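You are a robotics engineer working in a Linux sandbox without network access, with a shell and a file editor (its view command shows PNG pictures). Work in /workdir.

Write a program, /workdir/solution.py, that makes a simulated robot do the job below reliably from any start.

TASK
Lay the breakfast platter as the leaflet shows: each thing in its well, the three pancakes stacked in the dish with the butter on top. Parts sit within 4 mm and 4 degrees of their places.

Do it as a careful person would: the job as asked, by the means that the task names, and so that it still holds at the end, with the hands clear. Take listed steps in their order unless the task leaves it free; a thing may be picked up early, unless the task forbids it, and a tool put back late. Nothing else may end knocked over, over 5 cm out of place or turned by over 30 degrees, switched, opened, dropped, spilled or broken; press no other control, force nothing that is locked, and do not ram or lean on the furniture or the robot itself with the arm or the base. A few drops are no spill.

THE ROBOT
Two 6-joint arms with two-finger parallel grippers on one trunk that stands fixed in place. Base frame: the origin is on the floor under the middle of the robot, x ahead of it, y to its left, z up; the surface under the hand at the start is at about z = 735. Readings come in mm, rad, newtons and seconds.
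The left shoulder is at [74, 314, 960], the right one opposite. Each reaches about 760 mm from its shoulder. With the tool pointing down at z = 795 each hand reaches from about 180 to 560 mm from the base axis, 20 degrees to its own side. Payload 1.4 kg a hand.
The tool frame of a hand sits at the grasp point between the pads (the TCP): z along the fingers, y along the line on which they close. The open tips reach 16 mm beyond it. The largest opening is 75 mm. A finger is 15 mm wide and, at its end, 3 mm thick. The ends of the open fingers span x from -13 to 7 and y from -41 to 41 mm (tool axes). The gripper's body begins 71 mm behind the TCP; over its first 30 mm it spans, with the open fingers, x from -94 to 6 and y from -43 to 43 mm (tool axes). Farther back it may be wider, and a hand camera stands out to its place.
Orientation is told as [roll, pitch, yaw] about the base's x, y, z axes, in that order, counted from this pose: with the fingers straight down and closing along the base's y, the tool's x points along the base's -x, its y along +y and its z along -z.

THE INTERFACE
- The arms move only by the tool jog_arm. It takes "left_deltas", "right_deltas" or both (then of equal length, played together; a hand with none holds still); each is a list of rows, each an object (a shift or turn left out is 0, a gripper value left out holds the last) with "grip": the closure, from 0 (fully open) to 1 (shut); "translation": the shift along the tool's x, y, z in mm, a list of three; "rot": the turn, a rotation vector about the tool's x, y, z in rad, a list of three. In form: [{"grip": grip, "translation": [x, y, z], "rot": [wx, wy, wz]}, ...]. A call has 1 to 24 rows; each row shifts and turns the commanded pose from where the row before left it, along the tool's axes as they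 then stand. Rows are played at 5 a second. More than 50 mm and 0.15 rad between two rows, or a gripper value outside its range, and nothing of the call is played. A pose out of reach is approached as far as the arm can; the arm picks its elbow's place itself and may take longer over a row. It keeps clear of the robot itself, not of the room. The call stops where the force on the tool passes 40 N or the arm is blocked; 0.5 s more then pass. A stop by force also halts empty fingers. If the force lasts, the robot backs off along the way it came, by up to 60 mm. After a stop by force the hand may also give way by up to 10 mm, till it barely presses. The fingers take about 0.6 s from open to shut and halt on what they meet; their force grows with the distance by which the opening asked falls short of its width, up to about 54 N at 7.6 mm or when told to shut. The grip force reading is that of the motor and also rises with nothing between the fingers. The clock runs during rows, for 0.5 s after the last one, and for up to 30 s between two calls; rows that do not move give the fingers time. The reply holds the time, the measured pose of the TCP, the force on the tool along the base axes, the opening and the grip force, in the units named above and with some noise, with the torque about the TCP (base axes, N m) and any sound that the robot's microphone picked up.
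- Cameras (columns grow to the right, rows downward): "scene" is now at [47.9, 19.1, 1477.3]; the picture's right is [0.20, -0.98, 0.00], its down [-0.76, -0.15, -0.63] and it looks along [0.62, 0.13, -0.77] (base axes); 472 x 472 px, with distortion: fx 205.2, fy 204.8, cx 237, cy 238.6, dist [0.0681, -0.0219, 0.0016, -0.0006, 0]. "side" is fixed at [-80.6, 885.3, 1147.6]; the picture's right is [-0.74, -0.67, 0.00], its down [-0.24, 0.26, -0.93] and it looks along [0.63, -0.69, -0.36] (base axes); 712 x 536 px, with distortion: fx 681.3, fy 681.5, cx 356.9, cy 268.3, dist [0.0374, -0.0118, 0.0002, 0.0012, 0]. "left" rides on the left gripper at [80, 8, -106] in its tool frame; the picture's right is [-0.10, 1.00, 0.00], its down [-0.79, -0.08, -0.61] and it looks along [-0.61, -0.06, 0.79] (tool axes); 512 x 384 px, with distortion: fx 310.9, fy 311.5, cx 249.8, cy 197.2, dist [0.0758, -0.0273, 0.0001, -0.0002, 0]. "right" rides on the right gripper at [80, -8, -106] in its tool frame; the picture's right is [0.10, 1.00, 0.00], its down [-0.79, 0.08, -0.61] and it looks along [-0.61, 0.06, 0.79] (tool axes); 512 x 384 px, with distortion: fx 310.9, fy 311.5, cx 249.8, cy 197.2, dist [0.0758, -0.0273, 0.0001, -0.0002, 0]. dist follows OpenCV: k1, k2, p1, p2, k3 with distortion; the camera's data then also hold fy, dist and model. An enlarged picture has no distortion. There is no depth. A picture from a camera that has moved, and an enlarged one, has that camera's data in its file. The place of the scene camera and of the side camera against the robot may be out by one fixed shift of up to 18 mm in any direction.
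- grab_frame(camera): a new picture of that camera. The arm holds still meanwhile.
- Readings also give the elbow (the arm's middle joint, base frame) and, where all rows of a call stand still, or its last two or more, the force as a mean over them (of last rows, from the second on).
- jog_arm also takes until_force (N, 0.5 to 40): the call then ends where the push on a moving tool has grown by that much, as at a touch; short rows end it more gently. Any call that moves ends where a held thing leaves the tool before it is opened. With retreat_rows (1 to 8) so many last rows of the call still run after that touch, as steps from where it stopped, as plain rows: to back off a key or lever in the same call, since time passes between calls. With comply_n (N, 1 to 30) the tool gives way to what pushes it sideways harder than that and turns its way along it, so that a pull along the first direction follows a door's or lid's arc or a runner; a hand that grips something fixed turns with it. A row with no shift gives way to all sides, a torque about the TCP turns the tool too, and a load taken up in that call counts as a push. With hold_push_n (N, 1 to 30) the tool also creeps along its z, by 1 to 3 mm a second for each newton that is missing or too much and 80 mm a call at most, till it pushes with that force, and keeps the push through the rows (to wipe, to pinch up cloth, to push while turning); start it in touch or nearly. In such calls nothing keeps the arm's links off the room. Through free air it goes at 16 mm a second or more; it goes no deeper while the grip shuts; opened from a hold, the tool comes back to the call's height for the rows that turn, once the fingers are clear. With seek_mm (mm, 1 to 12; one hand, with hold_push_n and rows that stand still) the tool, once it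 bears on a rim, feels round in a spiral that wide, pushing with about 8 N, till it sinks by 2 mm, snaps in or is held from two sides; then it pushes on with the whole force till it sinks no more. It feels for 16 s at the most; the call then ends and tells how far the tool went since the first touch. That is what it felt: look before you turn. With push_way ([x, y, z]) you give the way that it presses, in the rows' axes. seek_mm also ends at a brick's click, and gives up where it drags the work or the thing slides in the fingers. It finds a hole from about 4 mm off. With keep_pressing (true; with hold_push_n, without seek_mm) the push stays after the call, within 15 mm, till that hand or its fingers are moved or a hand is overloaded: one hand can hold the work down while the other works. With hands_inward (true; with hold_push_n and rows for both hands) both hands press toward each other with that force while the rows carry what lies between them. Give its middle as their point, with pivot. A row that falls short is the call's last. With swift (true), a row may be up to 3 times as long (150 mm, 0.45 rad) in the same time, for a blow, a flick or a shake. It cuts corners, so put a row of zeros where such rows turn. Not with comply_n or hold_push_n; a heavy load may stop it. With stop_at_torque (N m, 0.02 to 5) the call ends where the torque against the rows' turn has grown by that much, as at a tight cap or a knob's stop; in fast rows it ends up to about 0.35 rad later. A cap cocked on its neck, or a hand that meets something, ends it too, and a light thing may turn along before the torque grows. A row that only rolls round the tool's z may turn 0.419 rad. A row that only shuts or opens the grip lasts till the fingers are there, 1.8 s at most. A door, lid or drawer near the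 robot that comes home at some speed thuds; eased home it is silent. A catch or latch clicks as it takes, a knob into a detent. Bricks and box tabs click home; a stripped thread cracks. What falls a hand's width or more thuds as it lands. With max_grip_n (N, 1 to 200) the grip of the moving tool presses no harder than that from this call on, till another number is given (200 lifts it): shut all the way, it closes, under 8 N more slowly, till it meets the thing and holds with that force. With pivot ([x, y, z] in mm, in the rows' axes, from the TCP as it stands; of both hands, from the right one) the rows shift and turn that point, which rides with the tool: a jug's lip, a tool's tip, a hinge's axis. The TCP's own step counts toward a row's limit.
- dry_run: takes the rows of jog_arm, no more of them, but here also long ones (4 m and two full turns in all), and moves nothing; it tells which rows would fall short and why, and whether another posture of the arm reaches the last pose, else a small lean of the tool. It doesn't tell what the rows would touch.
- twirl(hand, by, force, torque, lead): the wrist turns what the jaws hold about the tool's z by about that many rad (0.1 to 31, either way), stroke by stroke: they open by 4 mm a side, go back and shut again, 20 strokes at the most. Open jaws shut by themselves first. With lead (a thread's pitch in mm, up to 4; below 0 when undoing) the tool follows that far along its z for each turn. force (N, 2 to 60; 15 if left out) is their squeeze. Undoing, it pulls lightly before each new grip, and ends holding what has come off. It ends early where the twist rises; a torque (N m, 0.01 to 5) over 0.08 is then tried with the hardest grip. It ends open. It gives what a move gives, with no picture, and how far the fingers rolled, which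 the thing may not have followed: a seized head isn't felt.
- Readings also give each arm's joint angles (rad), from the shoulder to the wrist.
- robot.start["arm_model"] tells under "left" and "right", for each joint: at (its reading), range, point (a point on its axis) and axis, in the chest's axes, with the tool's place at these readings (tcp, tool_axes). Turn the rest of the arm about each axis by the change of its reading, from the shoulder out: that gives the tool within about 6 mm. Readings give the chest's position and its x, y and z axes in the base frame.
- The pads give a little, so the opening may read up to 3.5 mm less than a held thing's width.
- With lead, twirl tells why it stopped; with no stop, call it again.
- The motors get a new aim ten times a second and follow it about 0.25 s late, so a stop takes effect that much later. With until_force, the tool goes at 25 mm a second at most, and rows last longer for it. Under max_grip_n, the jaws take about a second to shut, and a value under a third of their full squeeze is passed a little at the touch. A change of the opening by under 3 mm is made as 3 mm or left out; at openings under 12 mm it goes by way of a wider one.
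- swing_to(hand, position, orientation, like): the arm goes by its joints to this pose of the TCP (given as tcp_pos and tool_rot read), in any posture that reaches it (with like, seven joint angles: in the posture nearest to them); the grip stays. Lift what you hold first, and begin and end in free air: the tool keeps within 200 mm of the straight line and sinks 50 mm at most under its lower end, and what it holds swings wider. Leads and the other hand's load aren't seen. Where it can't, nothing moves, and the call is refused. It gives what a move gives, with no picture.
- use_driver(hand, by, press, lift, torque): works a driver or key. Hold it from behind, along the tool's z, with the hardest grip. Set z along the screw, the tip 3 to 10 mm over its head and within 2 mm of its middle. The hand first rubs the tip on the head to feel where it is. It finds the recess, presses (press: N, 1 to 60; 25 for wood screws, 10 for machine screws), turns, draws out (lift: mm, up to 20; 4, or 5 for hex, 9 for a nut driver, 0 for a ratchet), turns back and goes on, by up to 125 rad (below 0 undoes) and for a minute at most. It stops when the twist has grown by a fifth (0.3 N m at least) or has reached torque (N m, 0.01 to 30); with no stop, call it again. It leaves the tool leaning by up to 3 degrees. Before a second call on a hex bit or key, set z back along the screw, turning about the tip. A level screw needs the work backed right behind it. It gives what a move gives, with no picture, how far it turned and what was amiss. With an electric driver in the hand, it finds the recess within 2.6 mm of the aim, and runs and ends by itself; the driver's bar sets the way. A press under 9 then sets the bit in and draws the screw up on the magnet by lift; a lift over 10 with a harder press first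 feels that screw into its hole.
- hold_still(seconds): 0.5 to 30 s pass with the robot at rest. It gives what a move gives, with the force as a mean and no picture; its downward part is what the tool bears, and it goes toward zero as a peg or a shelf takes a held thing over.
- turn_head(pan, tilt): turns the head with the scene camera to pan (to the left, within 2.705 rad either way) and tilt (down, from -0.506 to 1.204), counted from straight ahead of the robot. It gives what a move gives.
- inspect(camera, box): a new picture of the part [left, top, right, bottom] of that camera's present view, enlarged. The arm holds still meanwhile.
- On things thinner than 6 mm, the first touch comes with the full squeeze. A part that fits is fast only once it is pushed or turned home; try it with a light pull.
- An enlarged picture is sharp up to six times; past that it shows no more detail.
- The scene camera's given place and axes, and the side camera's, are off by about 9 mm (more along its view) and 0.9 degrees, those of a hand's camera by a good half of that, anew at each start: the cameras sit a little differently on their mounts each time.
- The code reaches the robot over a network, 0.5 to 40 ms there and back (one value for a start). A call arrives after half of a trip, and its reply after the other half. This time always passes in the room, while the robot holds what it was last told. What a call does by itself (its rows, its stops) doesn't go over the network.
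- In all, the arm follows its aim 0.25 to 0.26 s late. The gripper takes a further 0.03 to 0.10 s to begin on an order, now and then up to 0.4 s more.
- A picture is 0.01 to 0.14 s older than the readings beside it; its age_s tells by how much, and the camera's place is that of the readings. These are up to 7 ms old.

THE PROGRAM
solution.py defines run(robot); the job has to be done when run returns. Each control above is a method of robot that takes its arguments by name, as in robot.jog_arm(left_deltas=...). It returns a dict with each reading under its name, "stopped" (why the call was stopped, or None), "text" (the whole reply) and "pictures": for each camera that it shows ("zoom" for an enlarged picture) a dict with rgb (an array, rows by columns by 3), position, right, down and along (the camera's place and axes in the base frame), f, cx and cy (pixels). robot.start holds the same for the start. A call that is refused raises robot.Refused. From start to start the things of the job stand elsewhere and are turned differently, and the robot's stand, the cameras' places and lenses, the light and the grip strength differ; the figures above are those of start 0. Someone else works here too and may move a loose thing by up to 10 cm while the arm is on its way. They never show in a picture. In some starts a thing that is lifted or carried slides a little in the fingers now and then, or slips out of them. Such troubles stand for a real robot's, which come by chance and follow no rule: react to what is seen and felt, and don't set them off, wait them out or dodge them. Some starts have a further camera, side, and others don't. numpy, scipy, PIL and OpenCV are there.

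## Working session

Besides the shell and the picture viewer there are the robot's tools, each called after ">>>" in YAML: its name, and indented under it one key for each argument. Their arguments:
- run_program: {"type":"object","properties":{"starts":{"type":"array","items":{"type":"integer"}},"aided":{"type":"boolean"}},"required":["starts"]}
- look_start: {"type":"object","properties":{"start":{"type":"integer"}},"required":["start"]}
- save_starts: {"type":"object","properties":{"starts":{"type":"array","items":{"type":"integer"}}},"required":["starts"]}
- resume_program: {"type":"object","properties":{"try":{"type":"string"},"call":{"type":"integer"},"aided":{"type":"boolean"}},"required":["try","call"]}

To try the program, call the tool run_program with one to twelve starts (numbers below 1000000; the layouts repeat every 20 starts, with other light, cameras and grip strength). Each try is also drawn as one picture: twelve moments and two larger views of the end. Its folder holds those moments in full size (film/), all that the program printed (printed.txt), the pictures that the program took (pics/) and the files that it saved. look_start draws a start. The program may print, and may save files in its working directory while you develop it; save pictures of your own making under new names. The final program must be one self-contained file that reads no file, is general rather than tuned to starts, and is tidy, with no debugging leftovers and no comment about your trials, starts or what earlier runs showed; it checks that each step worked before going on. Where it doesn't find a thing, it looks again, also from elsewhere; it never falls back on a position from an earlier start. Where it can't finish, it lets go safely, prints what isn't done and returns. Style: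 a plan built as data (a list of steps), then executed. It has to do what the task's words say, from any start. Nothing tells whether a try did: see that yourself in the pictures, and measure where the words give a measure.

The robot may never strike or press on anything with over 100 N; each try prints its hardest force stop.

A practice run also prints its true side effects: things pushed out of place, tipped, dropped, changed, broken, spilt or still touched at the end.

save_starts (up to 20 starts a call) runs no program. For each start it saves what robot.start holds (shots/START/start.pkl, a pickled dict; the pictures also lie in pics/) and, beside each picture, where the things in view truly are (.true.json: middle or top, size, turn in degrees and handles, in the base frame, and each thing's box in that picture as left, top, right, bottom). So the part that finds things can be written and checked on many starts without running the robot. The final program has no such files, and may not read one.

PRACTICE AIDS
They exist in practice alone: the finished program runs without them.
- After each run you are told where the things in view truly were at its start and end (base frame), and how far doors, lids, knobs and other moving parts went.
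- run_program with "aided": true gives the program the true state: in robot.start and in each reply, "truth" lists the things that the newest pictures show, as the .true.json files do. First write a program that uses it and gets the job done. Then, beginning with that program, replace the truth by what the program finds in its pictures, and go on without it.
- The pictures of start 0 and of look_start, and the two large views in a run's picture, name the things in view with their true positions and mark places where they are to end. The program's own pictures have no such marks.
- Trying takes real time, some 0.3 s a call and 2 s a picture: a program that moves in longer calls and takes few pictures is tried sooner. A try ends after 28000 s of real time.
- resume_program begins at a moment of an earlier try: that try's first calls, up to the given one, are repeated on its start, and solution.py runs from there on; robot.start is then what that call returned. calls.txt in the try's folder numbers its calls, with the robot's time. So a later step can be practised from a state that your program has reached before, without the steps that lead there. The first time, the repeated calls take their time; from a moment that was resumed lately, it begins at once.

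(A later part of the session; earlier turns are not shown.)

View /workdir/pics/cu1.png

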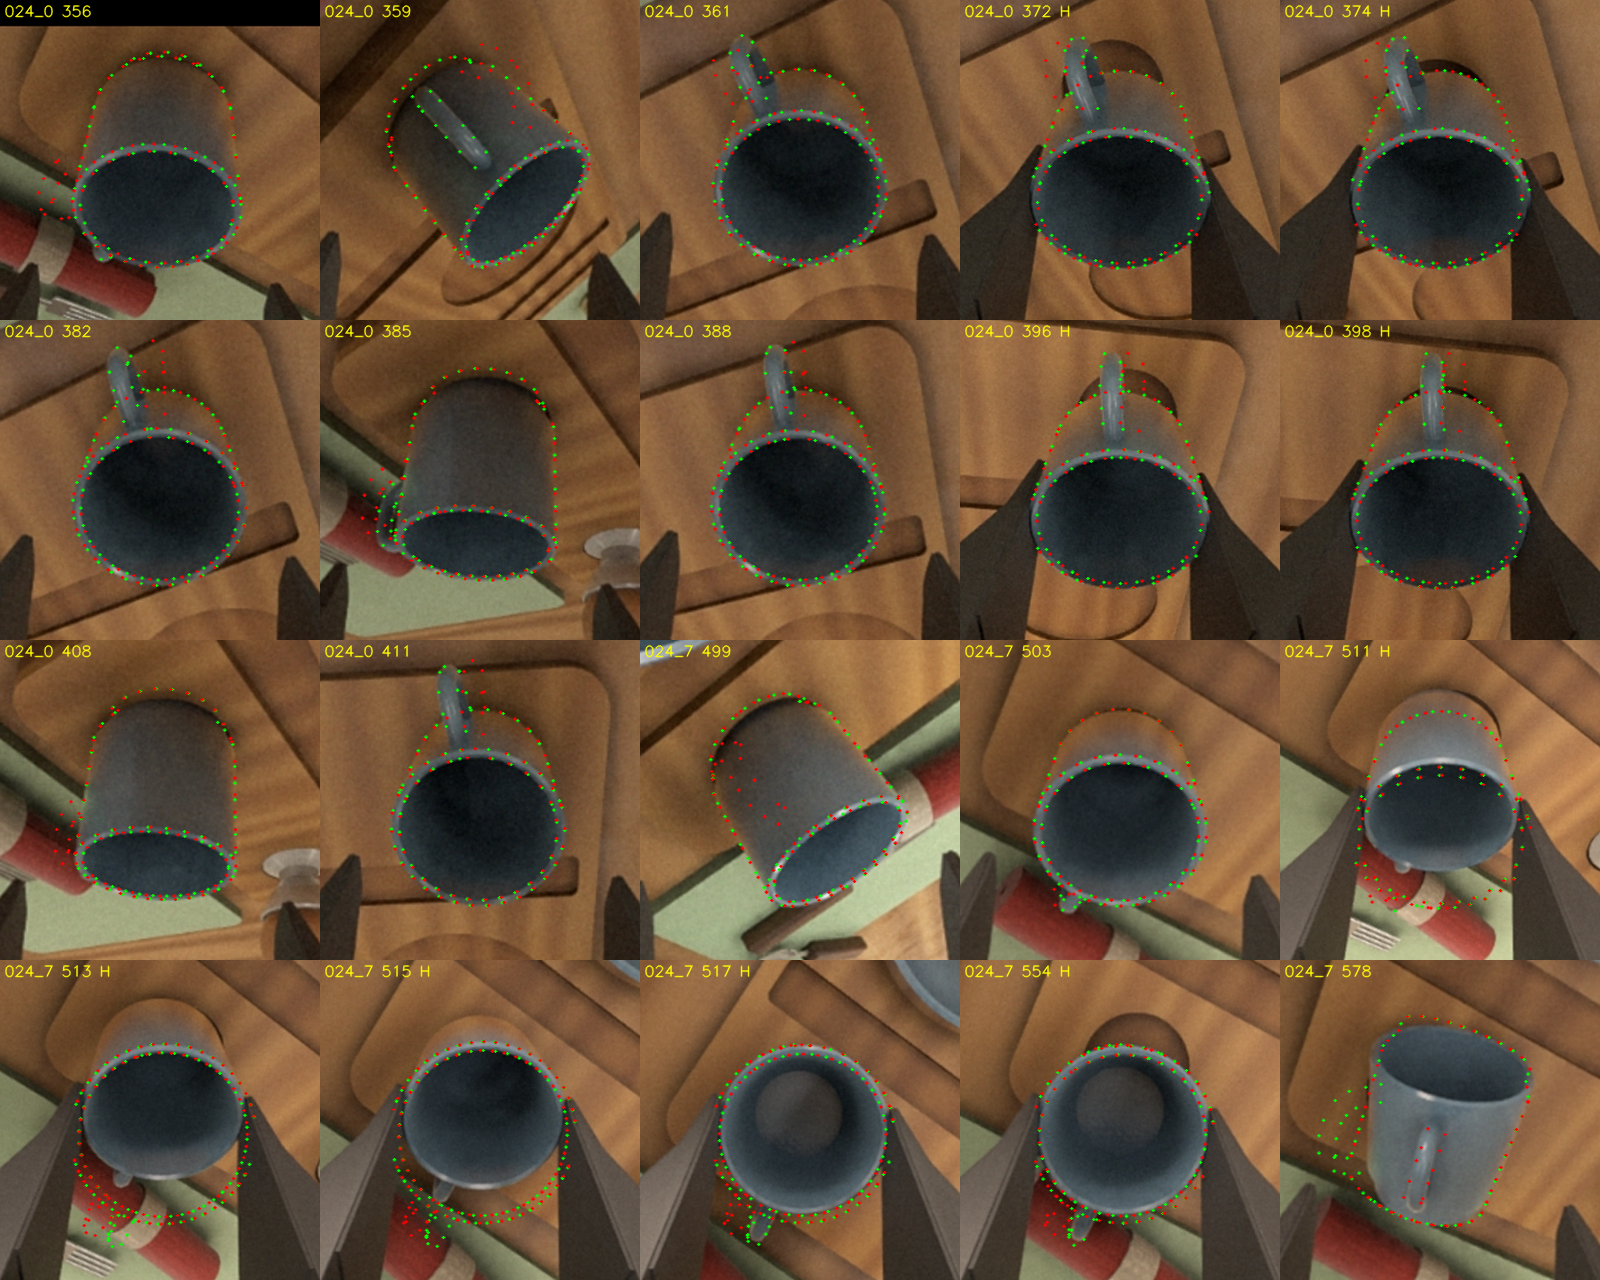

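```bash
cd /workdir/dev; wc -l src/*.py; cat src/l_job.py
```

```text
   109 src/a_geometry.py
    77 src/b_shapes.py
    68 src/c_parts.py
   193 src/d_vision.py
    99 src/e_platter.py
   117 src/f_kinematics.py
   455 src/g_world.py
   115 src/h_hand.py
   227 src/i_planner.py
   227 src/j_arm.py
    39 src/k_plan.py
   533 src/l_job.py
  2259 total


# ---------------------------------------------------------------- doing the job

HEAD_TILT = 1.05
SEARCH_ORDER = ('dish', 'cup', 'napkin', 'pot', 'lid', 'egg cup', 'pancake', 'butter', 'spoon', 'fork', 'cruet', 'egg')
ROUNDS, TRIES = 3, 7
MOST_LEEWAY = 3.7       # mm and degrees
# Where to try for a close fit, in mm along and across the fingers' pads.
PECKS = np.array([(0, 0), (0, 0), (1.5, 0), (-1.5, 0), (0, 0), (.8, 1.3), (-.8, -1.3), (-.8, 1.3), (.8, -1.3), (0, 0)])
PADS = np.array([0, 0, 8.])


def log(*a): pass


class Job:
    def __init__(self, robot):
        self.robot, self.world, self.head = robot, None, np.eye(4)
        self.arms = {hand: Arm(robot, hand) for hand in SIDES}
        self.models = {hand: arm.model for hand, arm in self.arms.items()}
        self.steps = [replace(step) for step in PLAN]

    # -- getting ready

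    def park(self, arm):
        if not arm.parked:
            side = SIDES[arm.hand]
            T = arm.model.base() @ pose(rot_z(.9 * side) @ DOWN, (220, 540 * side, 980))
            if self.world is None:
                arm.follow([crossing(arm.model, arm.tool, T, False)])
            else:
                arm.travel(T, Room(self.world), margin=25)
            arm.parked = True

    def use(self, hand):
        """Hand out an arm, with the other one out of its way."""
        self.park(next(arm for arm in self.arms.values() if arm.hand != hand))
        return self.arms[hand]

    def overview(self):
        """The whole table in one sharp picture from the head."""
        for arm in self.arms.values():
            self.park(arm)
        lens = self.robot.start['pictures']['scene']
        size = int(.62 * lens['f'])
        corners = [(int(lens['cx'] + i * (size - 4)), int(lens['cy'] + .42 * lens['f'] - j * (size - 4)))
                   for j in (1, 1.6) for i in (-1.5, -.5, .5)]
        view = mosaic([View(self.robot.inspect(camera='scene', box=[u, v, u + size, v + size])['pictures']['zoom'], 'scene')
                       for u, v in corners])
        view.pose, view.slack = self.head @ view.told, 1.5
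        return view

    def prepare(self):
        self.robot.turn_head(pan=0., tilt=HEAD_TILT)
        for _ in range(3):
            view = self.overview()
            fit = fit_platter(view, search_platter(view, pose(p=(430, 0, PLATTER_TOP)), 200, 15 * DEG), (6, 4, 3, 2, 1.5, 1, 1))
            if fit.match[0] > .7:
                break
        else:
            raise Trouble('the platter is not to be seen')
        centre = view.on_plane(view.project(fit.pose[:3, 3]), PLATTER_TOP)
        self.world = world = World(pose(rot_z(heading(fit.pose)), centre))
        self.head = world.platter @ inverse(fit.pose)
        view.pose = self.head @ view.told
        world.slab.pose = shifted(world.slab.pose, view.pose[:3, 3] - view.told[:3, 3])
        world.wood['scene'] = wood_tone(view, world.platter)
        world.find_boards(view)
        world.find_leaflet(view)
        world.things = sorted((Thing(step.kind) for step in self.steps), key=lambda thing: SEARCH_ORDER.index(thing.kind))
        for thing in world.things:
            self.spot(thing, view)
        world.find_clutter(view)
        for hand in SIDES:
            self.calibrate(self.use(hand))
        world.slab.pose = pose(p=SLAB_CENTRE + np.mean([model.values[0, :3] for model in self.models.values()], 0))

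    def calibrate(self, arm, count=10):
        """Learn the arm's errors from pictures of the platter, taken in postures as unlike as can be."""
        world, room = self.world, Room(self.world)
        spots = apply(world.platter, np.array([(0., 0, 0), (-40, 90, 0), (-40, -90, 0), (40, 90, 0), (40, -90, 0)]))
        options = [viewpoints(arm.model, room, spot, 265, tilts((0, 1), (18, 6), (36, 10)), 45) for spot in spots]
        T, q, cost = (np.concatenate(column) for column in zip(*options))
        q, novelty, waiting, tones = q * (2, 1.5, 1, 1, 1.5, .7), 2 - cost + T[:, 2, 2] * -.1, [], []
        for _ in range(count + 6):
            chosen = novelty.argmax()
            novelty = np.minimum(novelty, np.linalg.norm(q - q[chosen], axis=1) - .3 * cost)
            novelty[chosen] = -np.inf
            arm.travel(T[chosen], room, FULL_OPENING, 45)
            waiting.append((arm.look(), arm.joints, arm.aim - arm.joints))
            for sighting in waiting[::-1]:
                view, joints, drive = sighting
                view.pose = arm.model.tool(joints, drive) @ arm.model.mount()
                view.blockers = []
                fit = fit_platter(view, search_platter(view, world.platter, 60, 9 * DEG), (8, 6, 5, 4, 3, 2, 1.5, 1, .7))
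                if fit.match[0] < .75 or fit.sight[0] < .2:
                    break
                waiting.pop()
                tones.append(wood_tone(view, fit.pose))
                log('cal', arm.hand, fit.pose[:3, 3] - world.platter[:3, 3])
                lever = np.eye(6)
                lever[:3, 3:] = np.cross(np.eye(3), view.pose[:3, 3] - fit.pose[:3, 3])
                arm.model.learn(joints, drive, world.platter @ inverse(fit.pose) @ view.pose, lever.T @ fit.information @ lever)
            if len(tones) >= count:
                break
        if len(tones) < 5:
            raise Trouble(f'the {arm.hand} camera does not make out the platter')
        world.wood[arm.hand] = np.median(tones, 0)

    # -- finding and measuring

    def spot(self, thing, view):
        """Search a picture for a lost thing."""
        world = self.world
        world.mark_wells(view)
        fit = world.search(thing, view)
        if fit is not None and fit.grade > .3:
            fit = world.refine(thing, fit.pose, [view])
        log('spot', thing.kind, fit)
        if fit is not None and fit.grade > FOUND:
            view.slack = 2.
            thing.pose, thing.views = fit.pose, [view]
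        return thing.pose is not None

    def survey(self):
        """See from the head whether all is where it is thought to be; look closer at what is not, and search for what is lost."""
        world, view = self.world, self.overview()
        fit = self.platter_in(view)
        if fit is not None:
            self.follow_platter(fit.pose)
            view.pose = world.platter @ inverse(fit.pose) @ view.pose
        world.mark_wells(view)
        steady = []
        for thing in sorted(world.others(), key=lambda thing: -thing.pose[2, 3]):
            before = thing.pose
            if not any(other in steady for other in world.upon(thing)) and not world.confirms(thing, view):
                with suppress(Trouble):
                    thing.views = []
                    self.study(thing)
            if thing.pose is not None and np.linalg.norm((thing.pose - before)[:3, 3]) < 3:
                steady.append(thing)
        for thing in world.things:
            if thing.pose is None:
                self.spot(thing, view)

    def find(self, thing):
        """Look for a lost thing from the head, then with the hands' cameras, nearest to where it last was first."""
        self.survey()
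        x, y = self.world.platter[:2, 3]
        spots = [np.array([max(x + dx, 200), y + dy, BOARD_TOP]) for dx in (-170, 10, 170) for dy in range(-450, 451, 180)]
        origin = np.array([0, y + 400 * (1 if thing.kind in LEFT_KINDS else -1), 0]) if thing.last_seen is None else thing.last_seen
        for spot in sorted(spots + [origin] * (thing.last_seen is not None), key=lambda spot: np.linalg.norm((spot - origin)[:2])):
            if thing.pose is None:
                with suppress(Trouble):
                    self.spot(thing, self.look_at(np.r_[spot[:2], BOARD_TOP], 300))
        if thing.pose is None:
            thing.mirages = []
            raise Hopeless(f'the {thing.kind} is nowhere to be seen')

    def look_at(self, point, distance, thing=None, unlike=()):
        """A hand's picture of a point or a thing: from above, or from a direction unlike those of some earlier pictures."""
        world, room, best = self.world, Room(self.world), (np.inf,)
        leans = np.array(tilts((0, 1), (15, 6), (30, 10), (45, 12), (58, 14)))
        ways = leans[:, :, 2]
        costs = 3 * (np.max([(ways @ unit(view.pose[:3, 3] - point)) ** 2 for view in unlike], 0) if unlike else 1 - ways[:, 2])
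        if thing is not None:
            surface = apply(thing.pose, thing.shape.points[:60])
            costs += [-6 * unhidden(eye, surface, world.hiding(eye, point, thing.shape.radius, thing)).mean() for eye in point + distance * ways]
        for hand, arm in self.arms.items():
            T, _, cost = viewpoints(arm.model, room, point, distance, leans)
            cost += .6 * arm.parked + costs[(((T @ arm.model.mount())[:, :3, 3] - point) @ ways.T).argmax(1)]
            if len(cost) and cost.min() < best[0]:
                best = (cost.min(), hand, T[cost.argmin()])
        if not np.isfinite(best[0]):
            raise Trouble('no camera can get there')
        arm = self.use(best[1])
        arm.travel(best[2], room, FULL_OPENING)
        view = arm.look()
        self.anchor(arm, view)
        return view

    def platter_in(self, view):
        """The fit of the platter in a picture; None if too little of it shows."""
        world, reaches = self.world, (5, 4, 3, 2, 1.5, 1, .7)
        hiding = view.blockers + [thing.triangles() for thing in world.others() if world.on_platter(thing.pose, 60)]
        if view.sees(apply(world.platter, PLATTER_EDGES[0]), hiding).sum() < 30:
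            return None
        fit = fit_platter(view, world.platter, reaches, hiding, lambda T: pull_toward(T, world.platter, 2.5, .25 * DEG))
        if fit.match[0] > .55:
            return fit
        start = search_platter(view, world.platter, 110, 21 * DEG)
        other = fit_platter(view, start, reaches, view.blockers, lambda T: pull_toward(T, start, 3, .6 * DEG))
        log('platter?', fit.match, other.match, (other.pose - world.platter)[:3, 3])
        return other if other.match[0] > .7 else None

    def follow_platter(self, T):
        change = twist_between(self.world.platter, T, T[:3, 3])
        log('anchor', change[:3], change[3:] / DEG)
        if np.linalg.norm(change[:2]) > 5 or abs(change[5]) > 1.2 * DEG:
            self.world.move_platter(T)

    def anchor(self, arm, view):
        """Where a hand's picture shows the platter, let that correct the hand's pose, or the platter's if it has moved."""
        fit = self.platter_in(view)
        if fit is not None:
            self.follow_platter(fit.pose)
            correction = self.world.platter @ inverse(fit.pose)
            arm.offset, view.pose = correction @ arm.offset, correction @ view.pose
            view.blockers = [apply(correction, triangles) for triangles in view.blockers]
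            if arm.load is not None:
                arm.load.pose = arm.tool @ arm.held

    def measure(self, thing, view):
        """Bring a thing's pose up to date with a hand's picture of it."""
        world = self.world
        world.mark_wells(view)
        fit = world.locate(thing, view)
        if fit.sight[0] < .2:
            return
        if fit.grade < .4:
            log('missing', thing, fit)
            if [earlier.camera for earlier in thing.views] == ['scene']:
                thing.mirages.append(thing.pose[:3, 3])
            thing.lose()
            raise Trouble(f'the {thing.kind} is not where it was')
        views = thing.views[-2:] + [view]
        joint = world.refine(thing, fit.pose, views)
        if len(views) > 1 and (joint.match[-1] < fit.match[0] - .15 or min(joint.match) < .4):
            views = [view]
            joint = world.refine(thing, fit.pose, views)
        log('measure', thing, joint)
        view.slack = .5 if world.on_platter(joint.pose) else 1.5
        thing.pose, thing.views = joint.pose, views

    def study(self, thing):
        """Measure a thing from two sides; it takes three to tell which way an egg points."""
        for _ in range(3):
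            if sum(view.camera != 'scene' for view in thing.views) < (3 if thing.kind == 'egg' else 2):
                self.measure(thing, self.look_at(thing.pose[:3, 3], 140 + 2 * max(thing.shape.radius / 1.5, 25), thing, thing.views))

    def measure_held(self, arm, view):
        """Measure how the load sits in the fingers."""
        world, thing, tool, expected = self.world, arm.load, arm.tool, arm.load.pose
        pads, axes = apply(tool, PADS), tool[:3, :3]
        shape = thing.shape.squeezed(arm.held[1, :3], min((arm.opening + 1) / 56, 1)) if thing.kind in SQUASH else thing.shape
        world.mark_wells(view)

        def fit_from(start, give=1.):
            def prior(T):
                leeway = np.array([1.5 * give, .8, .8 * give, DEG, 2.5 * DEG * give, DEG])
                weights, lever = np.kron(np.eye(2), axes.T) / leeway[:, None], np.eye(6)
                lever[:3, 3:] = np.cross(np.eye(3), T[:3, 3] - pads)
                return weights @ lever, weights @ twist_between(T, start, pads)
            return world.fit(thing, start, [view], (4, 3, 2, 1.5, 1, 1), prior, shape, fussy=.15)
        fit = fit_from(expected)
        if fit.grade < LIKELY:
            slips = [np.r_[axes @ (x, 0, 0) - z * UP, axes[:, 1] * a * DEG] for x in (-5, 0, 5) for z in (0, 6) for a in (-24, -12, 0, 12, 24)]
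            other = best_of(fit_from(twisted(expected, slip, pads), 2.) for slip in slips)
            fit = other if other.merit > fit.merit + .15 and other.grade > .6 else fit
        change = twist_between(expected, fit.pose, pads)
        log('held', thing, fit, change[:3] @ axes, change[3:] @ axes / DEG)
        if fit.grade > .3:
            thing.pose, arm.held = fit.pose, inverse(tool) @ fit.pose

    # -- moving things

    def below(self, step):
        """The step whose thing this step's thing rests on, if any."""
        earlier = [other for other in self.steps[:self.steps.index(step)] if other.well == step.well]
        return earlier[-1] if earlier else None

    def place_of(self, step):
        return self.world.platter @ step.seat

    def goal(self, step):
        """Where to let go: what goes into or onto another thing follows that thing's small offset."""
        T, below = shifted(self.place_of(step), step.let_go * UP), self.below(step)
        if below is not None:
            share = .5 if step.well == 'dish' else 1.
            T = shifted(T, share * (below.thing.pose - self.place_of(below))[:3, 3] * (1, 1, 0))
        return T

    def error(self, step):
        """How far a step's thing is from its place: a shift in mm and a turn in degrees."""
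        T, place = step.thing.pose, self.place_of(step)
        if step.kind in ('napkin', 'pancake'):
            angle = np.arccos(min(abs(T[:3, 2] @ place[:3, 2]), 1))
        else:
            angle = angle_between(T, place @ symmetries(step.kind, 360)).min()
        return (T - place)[:3, 3], angle / DEG

    def done(self, step):
        if step.thing is None or step.thing.pose is None:
            return False
        shift, angle = self.error(step)
        return max(np.linalg.norm(shift), angle) < step.leeway

    def hover(self, arm, T, room, least, opening):
        """A pose above T at which the hand is clear of everything."""
        for height in range(least, 200, 10):
            above = within_reach(arm.model, shifted(T, height * way_out(T)))
            if room.hand_gap(arm.hand, posture(arm.model, above)[0], above, opening, 6) > 10:
                break
        return above

    def approach(self, thing, step):
        """Plan a move, and look at its thing from over the grasp until the plan stands; None if no move is needed after all."""
        world, ready = self.world, None
        for _ in range(5):
            if thing.kind == 'egg':
                self.study(thing)
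            if thing is step.thing and self.done(step):
                return None
            move = plan_move(world, self.models, thing, self.goal(step) if thing is step.thing else None, ready)
            arm, T = self.use(move.hand), thing.pose @ move.grasp
            if ready and ready[0] == move.hand and arm.near(T, .3, 30):
                return move
            room = Room(world)
            arm.travel(self.hover(arm, T, room, 55, FULL_OPENING), room, FULL_OPENING)
            view, ready = arm.look(), (move.hand, arm.tool)
            if world.on_platter(thing.pose):
                self.anchor(arm, view)
            self.measure(thing, view)
        raise Trouble(f'no steady view of the {thing.kind}')

    def pick(self, thing, move):
        """Close the fingers on a thing and lift it; return the tool's pose at the grasp."""
        world, arm, T = self.world, self.arms[move.hand], thing.pose @ move.grasp
        room, q = Room(world, thing), posture(arm.model, T)[0]
        choices = [(min(move.width + spare, FULL_OPENING), margin) for spare, margin in ((22, 6), (18, 3), (13, 2), (9, 2))]
        opening = next((width for width, margin in choices if room.hand_gap(arm.hand, q, T, width, margin) > .8), move.width + 7)
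        world.failures.append((arm.hand, T))
        above = self.hover(arm, T, Room(world), 20, opening)
        arm.go_straight(above, closure(opening))
        arm.settle(above, PADS, within(1.5, 5, 2.5), 3)
        arm.go_straight(shifted(T, 2 * way_out(T)))
        miss = arm.settle(T, PADS, within(1, 1, 1.5), 10)
        if np.linalg.norm(miss) > 5:
            raise Trouble(f'the fingers did not get down around the {thing.kind}')
        arm.shut(GRASPS[thing.kind].force)
        log('pick', thing.kind, move.hand, move.cost, move.final, 'tilt', np.arccos(-T[2, 2]) / DEG, 'open', opening, 'miss', miss, 'opening', arm.opening, arm.reply[arm.hand + '_finger_force'])
        thing.views = []
        if not -SQUASH.get(thing.kind, min(5.5, .65 * move.width)) < arm.opening - move.width < 6:
            raise Trouble(f'the fingers did not close on the {thing.kind} as expected')
        off, T = inverse(arm.tool) @ T, arm.tool
        arm.load, arm.held = thing, pose(rot_y(turn_of(off)[1]), off[:3, 3] * (1, 0, 1)) @ move.held
        arm.rise(25)
        world.failures.pop()
        return T

    def release_pose(self, arm, target, room, steady):
        """The tool's pose that brings the load to a target, or to just above it.

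        The load is turned as suits the arm best, and if `steady`, as little as may be.
        """
        T = target @ symmetries(arm.load.kind, 72) @ inverse(arm.held)
        T = np.concatenate([shifted(T, lift * UP) for lift in (0, 1.5, 3, 5)])
        cost = strain(arm.model, T, arm.opening, room) + 1.5 * (T[:, 2, 3] - T[0, 2, 3])
        cost += steady * np.minimum(4 * angle_between(arm.tool, T), 2)
        if not np.isfinite(cost).any():
            raise Trouble(f'the {arm.load.kind} cannot be put there the way it is held')
        return T[cost.argmin()]

    def deliver(self, arm, target, step=None):
        """Carry the load to a resting place or to a step's goal, measure how it hangs over that, and set it down."""
        looks = 0
        for _ in range(7):
            room = Room(self.world, arm.load)
            T = self.release_pose(arm, self.goal(step) if step else target, room, looks > 0)
            depth = max(step.sinks - (T @ arm.held - self.place_of(step))[2, 3], 0) if step else 0
            if not (looks and arm.near(T, .2, 20)):
                arm.travel(shifted(T, 32 * UP), room)
                looks = 1
            elif looks == 1 and step:
                arm.go_straight(shifted(T, (depth + 7) * UP))
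                looks = 2
            else:
                return self.lower(arm, T, depth)
            view = arm.look()
            self.anchor(arm, view)
            self.measure_held(arm, view)
        raise Trouble(f'the {arm.load.kind} does not stay put in the fingers')

    def lower(self, arm, T, depth):
        """Lower the load until the tool is at T, which takes it `depth` mm into a close fit; if it stays on the rim, try again."""
        load = apply(T @ arm.held, arm.load.shape.vertices)
        foot = apply(inverse(T), np.r_[(T @ arm.held)[:2, 3], load[:, 2].min()])
        across = unit(T[:3, 1] * (1, 1, 0))
        leeway = within(.6, 1, .8 if arm.load.shape.radius > 60 else 1.5)
        self.world.failures.append((arm.hand, T))
        if arm.miss(T, foot)[2] < -depth - 14:
            arm.go_straight(shifted(T, (depth + 6) * UP))
        for x, y in PECKS:
            aim = shifted(T, x * np.cross(across, UP) + y * across)
            miss = arm.settle(shifted(aim, max(depth - 1, 0) * UP), foot, leeway, 16, hover=(3, 9))
            if np.linalg.norm(miss) > 4:
                raise Trouble(f'the {arm.load.kind} does not get over its place')
            log('above', miss)
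            miss = arm.set_down(aim, foot)
            log('down', miss, depth)
            if miss[2] > -.6 * depth or depth < 3:
                break
        self.world.failures.pop()

    def put(self, move, step, origin, grasp):
        """Set the load down as planned; failing that, back where it came from. Then let go and see where it is."""
        arm, thing = self.arms[move.hand], self.arms[move.hand].load
        for target, goal_of in ((move.target, step if move.final else None), (origin, None)):
            try:
                self.deliver(arm, target, goal_of)
                break
            except Trouble as trouble:
                if arm.load is None:
                    raise
                print(f'{step.kind}: {trouble}')
                self.world.failures.append((arm.hand, grasp))
                arm.rise(20)
        else:
            arm.travel(shifted(grasp, 25 * UP), Room(self.world, thing))
            arm.go_straight(grasp)
        self.let_go(arm)
        view = arm.look()
        self.anchor(arm, view)
        self.measure(thing, view)
        if move.final:
            step.leeway = min(step.leeway + .3, MOST_LEEWAY)
            self.study(thing)

    def let_go(self, arm):
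        """Open the fingers as far as there is room, and take the hand up and away."""
        thing, T, width = arm.load, arm.tool, max(arm.opening, GRASPS[arm.load.kind].width.min())
        thing.pose, room = T @ arm.held, Room(self.world, thing)
        spare = next((spare for spare in (16, 12, 8) if room.hand_gap(arm.hand, arm.q, shifted(T, 2 * UP), width + spare, 2) > .8), 6)
        arm.open(max(width + spare, 13))
        log('opened', spare, (arm.tool - T)[:3, 3])
        arm.go_straight(self.hover(arm, T, Room(self.world), 70 if thing.shape.radius > 60 else 55, FULL_OPENING))
        arm.open(FULL_OPENING)

    def in_the_way(self, step):
        """The topmost thing, if any, that lies on this step's thing or on its place."""
        supports = [other.thing for other in self.steps[:self.steps.index(step)] if other.well == step.well]
        thing, found = step.thing, []
        for T, level in ((thing.pose, thing.pose[2, 3]), (self.place_of(step), 0)):
            covered = np.zeros(GRID.shape[0] * GRID.shape[1], bool)
            covered[cells(apply(T, thing.shape.points))] = True
            found += [other for other in self.world.others(thing) if other not in supports
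                      and other.pose[2, 3] > level and covered[cells(other.points())].sum() > 120]
        return max(found, key=lambda other: other.pose[2, 3], default=None)

    def assign(self, step):
        """Give a step the nearest thing of its kind that no earlier step has."""
        taken, place = [other.thing for other in self.steps[:self.steps.index(step)]], self.place_of(step)
        free = [thing for thing in self.world.things if thing.kind == step.kind and thing not in taken]
        step.thing = min(free, key=lambda thing: np.inf if thing.pose is None else np.linalg.norm((thing.pose - place)[:3, 3]))
        step.thing.seat = step.seat

    def carry_out(self, step):
        """Work on a step until its thing is measured to be in its place."""
        below = self.below(step)
        for _ in range(TRIES):
            self.assign(step)
            if self.done(step):
                step.leeway = MOST_LEEWAY
                return
            if below is not None and not self.done(below):
                return
            try:
                if step.thing.pose is None:
                    self.find(step.thing)
                    continue
                thing = self.in_the_way(step) or step.thing
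                move = self.approach(thing, step)
                if move is not None:
                    origin = thing.pose
                    self.put(move, step, origin, self.pick(thing, move))
                log('error', step.kind, *self.error(step))
            except Trouble as trouble:
                print(f'{step.kind}: {trouble}')
                self.recover()
                if isinstance(trouble, Hopeless):
                    return

    def recover(self):
        """Free the hands and bring them into open air; a load is first lowered onto what is under it."""
        for arm in self.arms.values():
            if not arm.parked:
                with suppress(Trouble):
                    if arm.load is not None:
                        thing, bottom = arm.load, apply(arm.tool @ arm.held, arm.load.shape.points)
                        arm.go_straight(shifted(arm.tool, -max(Room(self.world, thing).gap(bottom, 0), 0) * UP))
                        thing.pose = arm.tool @ arm.held
                with suppress(Trouble):
                    arm.open(min(arm.opening + 14, FULL_OPENING))
                    arm.rise(60)

    def lay(self):
        """Go through the plan, and again if a look at the whole shows that something is amiss."""
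        for _ in range(ROUNDS):
            for step in self.steps:
                self.carry_out(step)
            with suppress(Trouble):
                self.survey()
            if all(self.done(step) for step in self.steps):
                break

    def finish(self):
        self.recover()
        for arm in self.arms.values():
            with suppress(Trouble):
                self.park(arm)
        undone = [step.kind for step in self.steps if not self.done(step)]
        print('Not in its place: ' + ', '.join(undone) if undone else 'The platter is laid.')


SQUASH = {'pancake': 12}      # how far soft food gives between the pads
LEFT_KINDS = ('dish', 'pancake', 'butter', 'egg cup', 'egg')


def symmetries(kind, steps):
    """Turns about a thing's own axis that make no difference to the job."""
    count = len(GRASPS[kind].poses)
    return pose(rot_z(around(steps if count > 4 else count)))


def run(robot):
    job = Job(robot)
    try:
        job.prepare()
        job.lay()
    except (Trouble, robot.Refused) as trouble:
        print(f'Giving up: {trouble}')
    job.finish()
```

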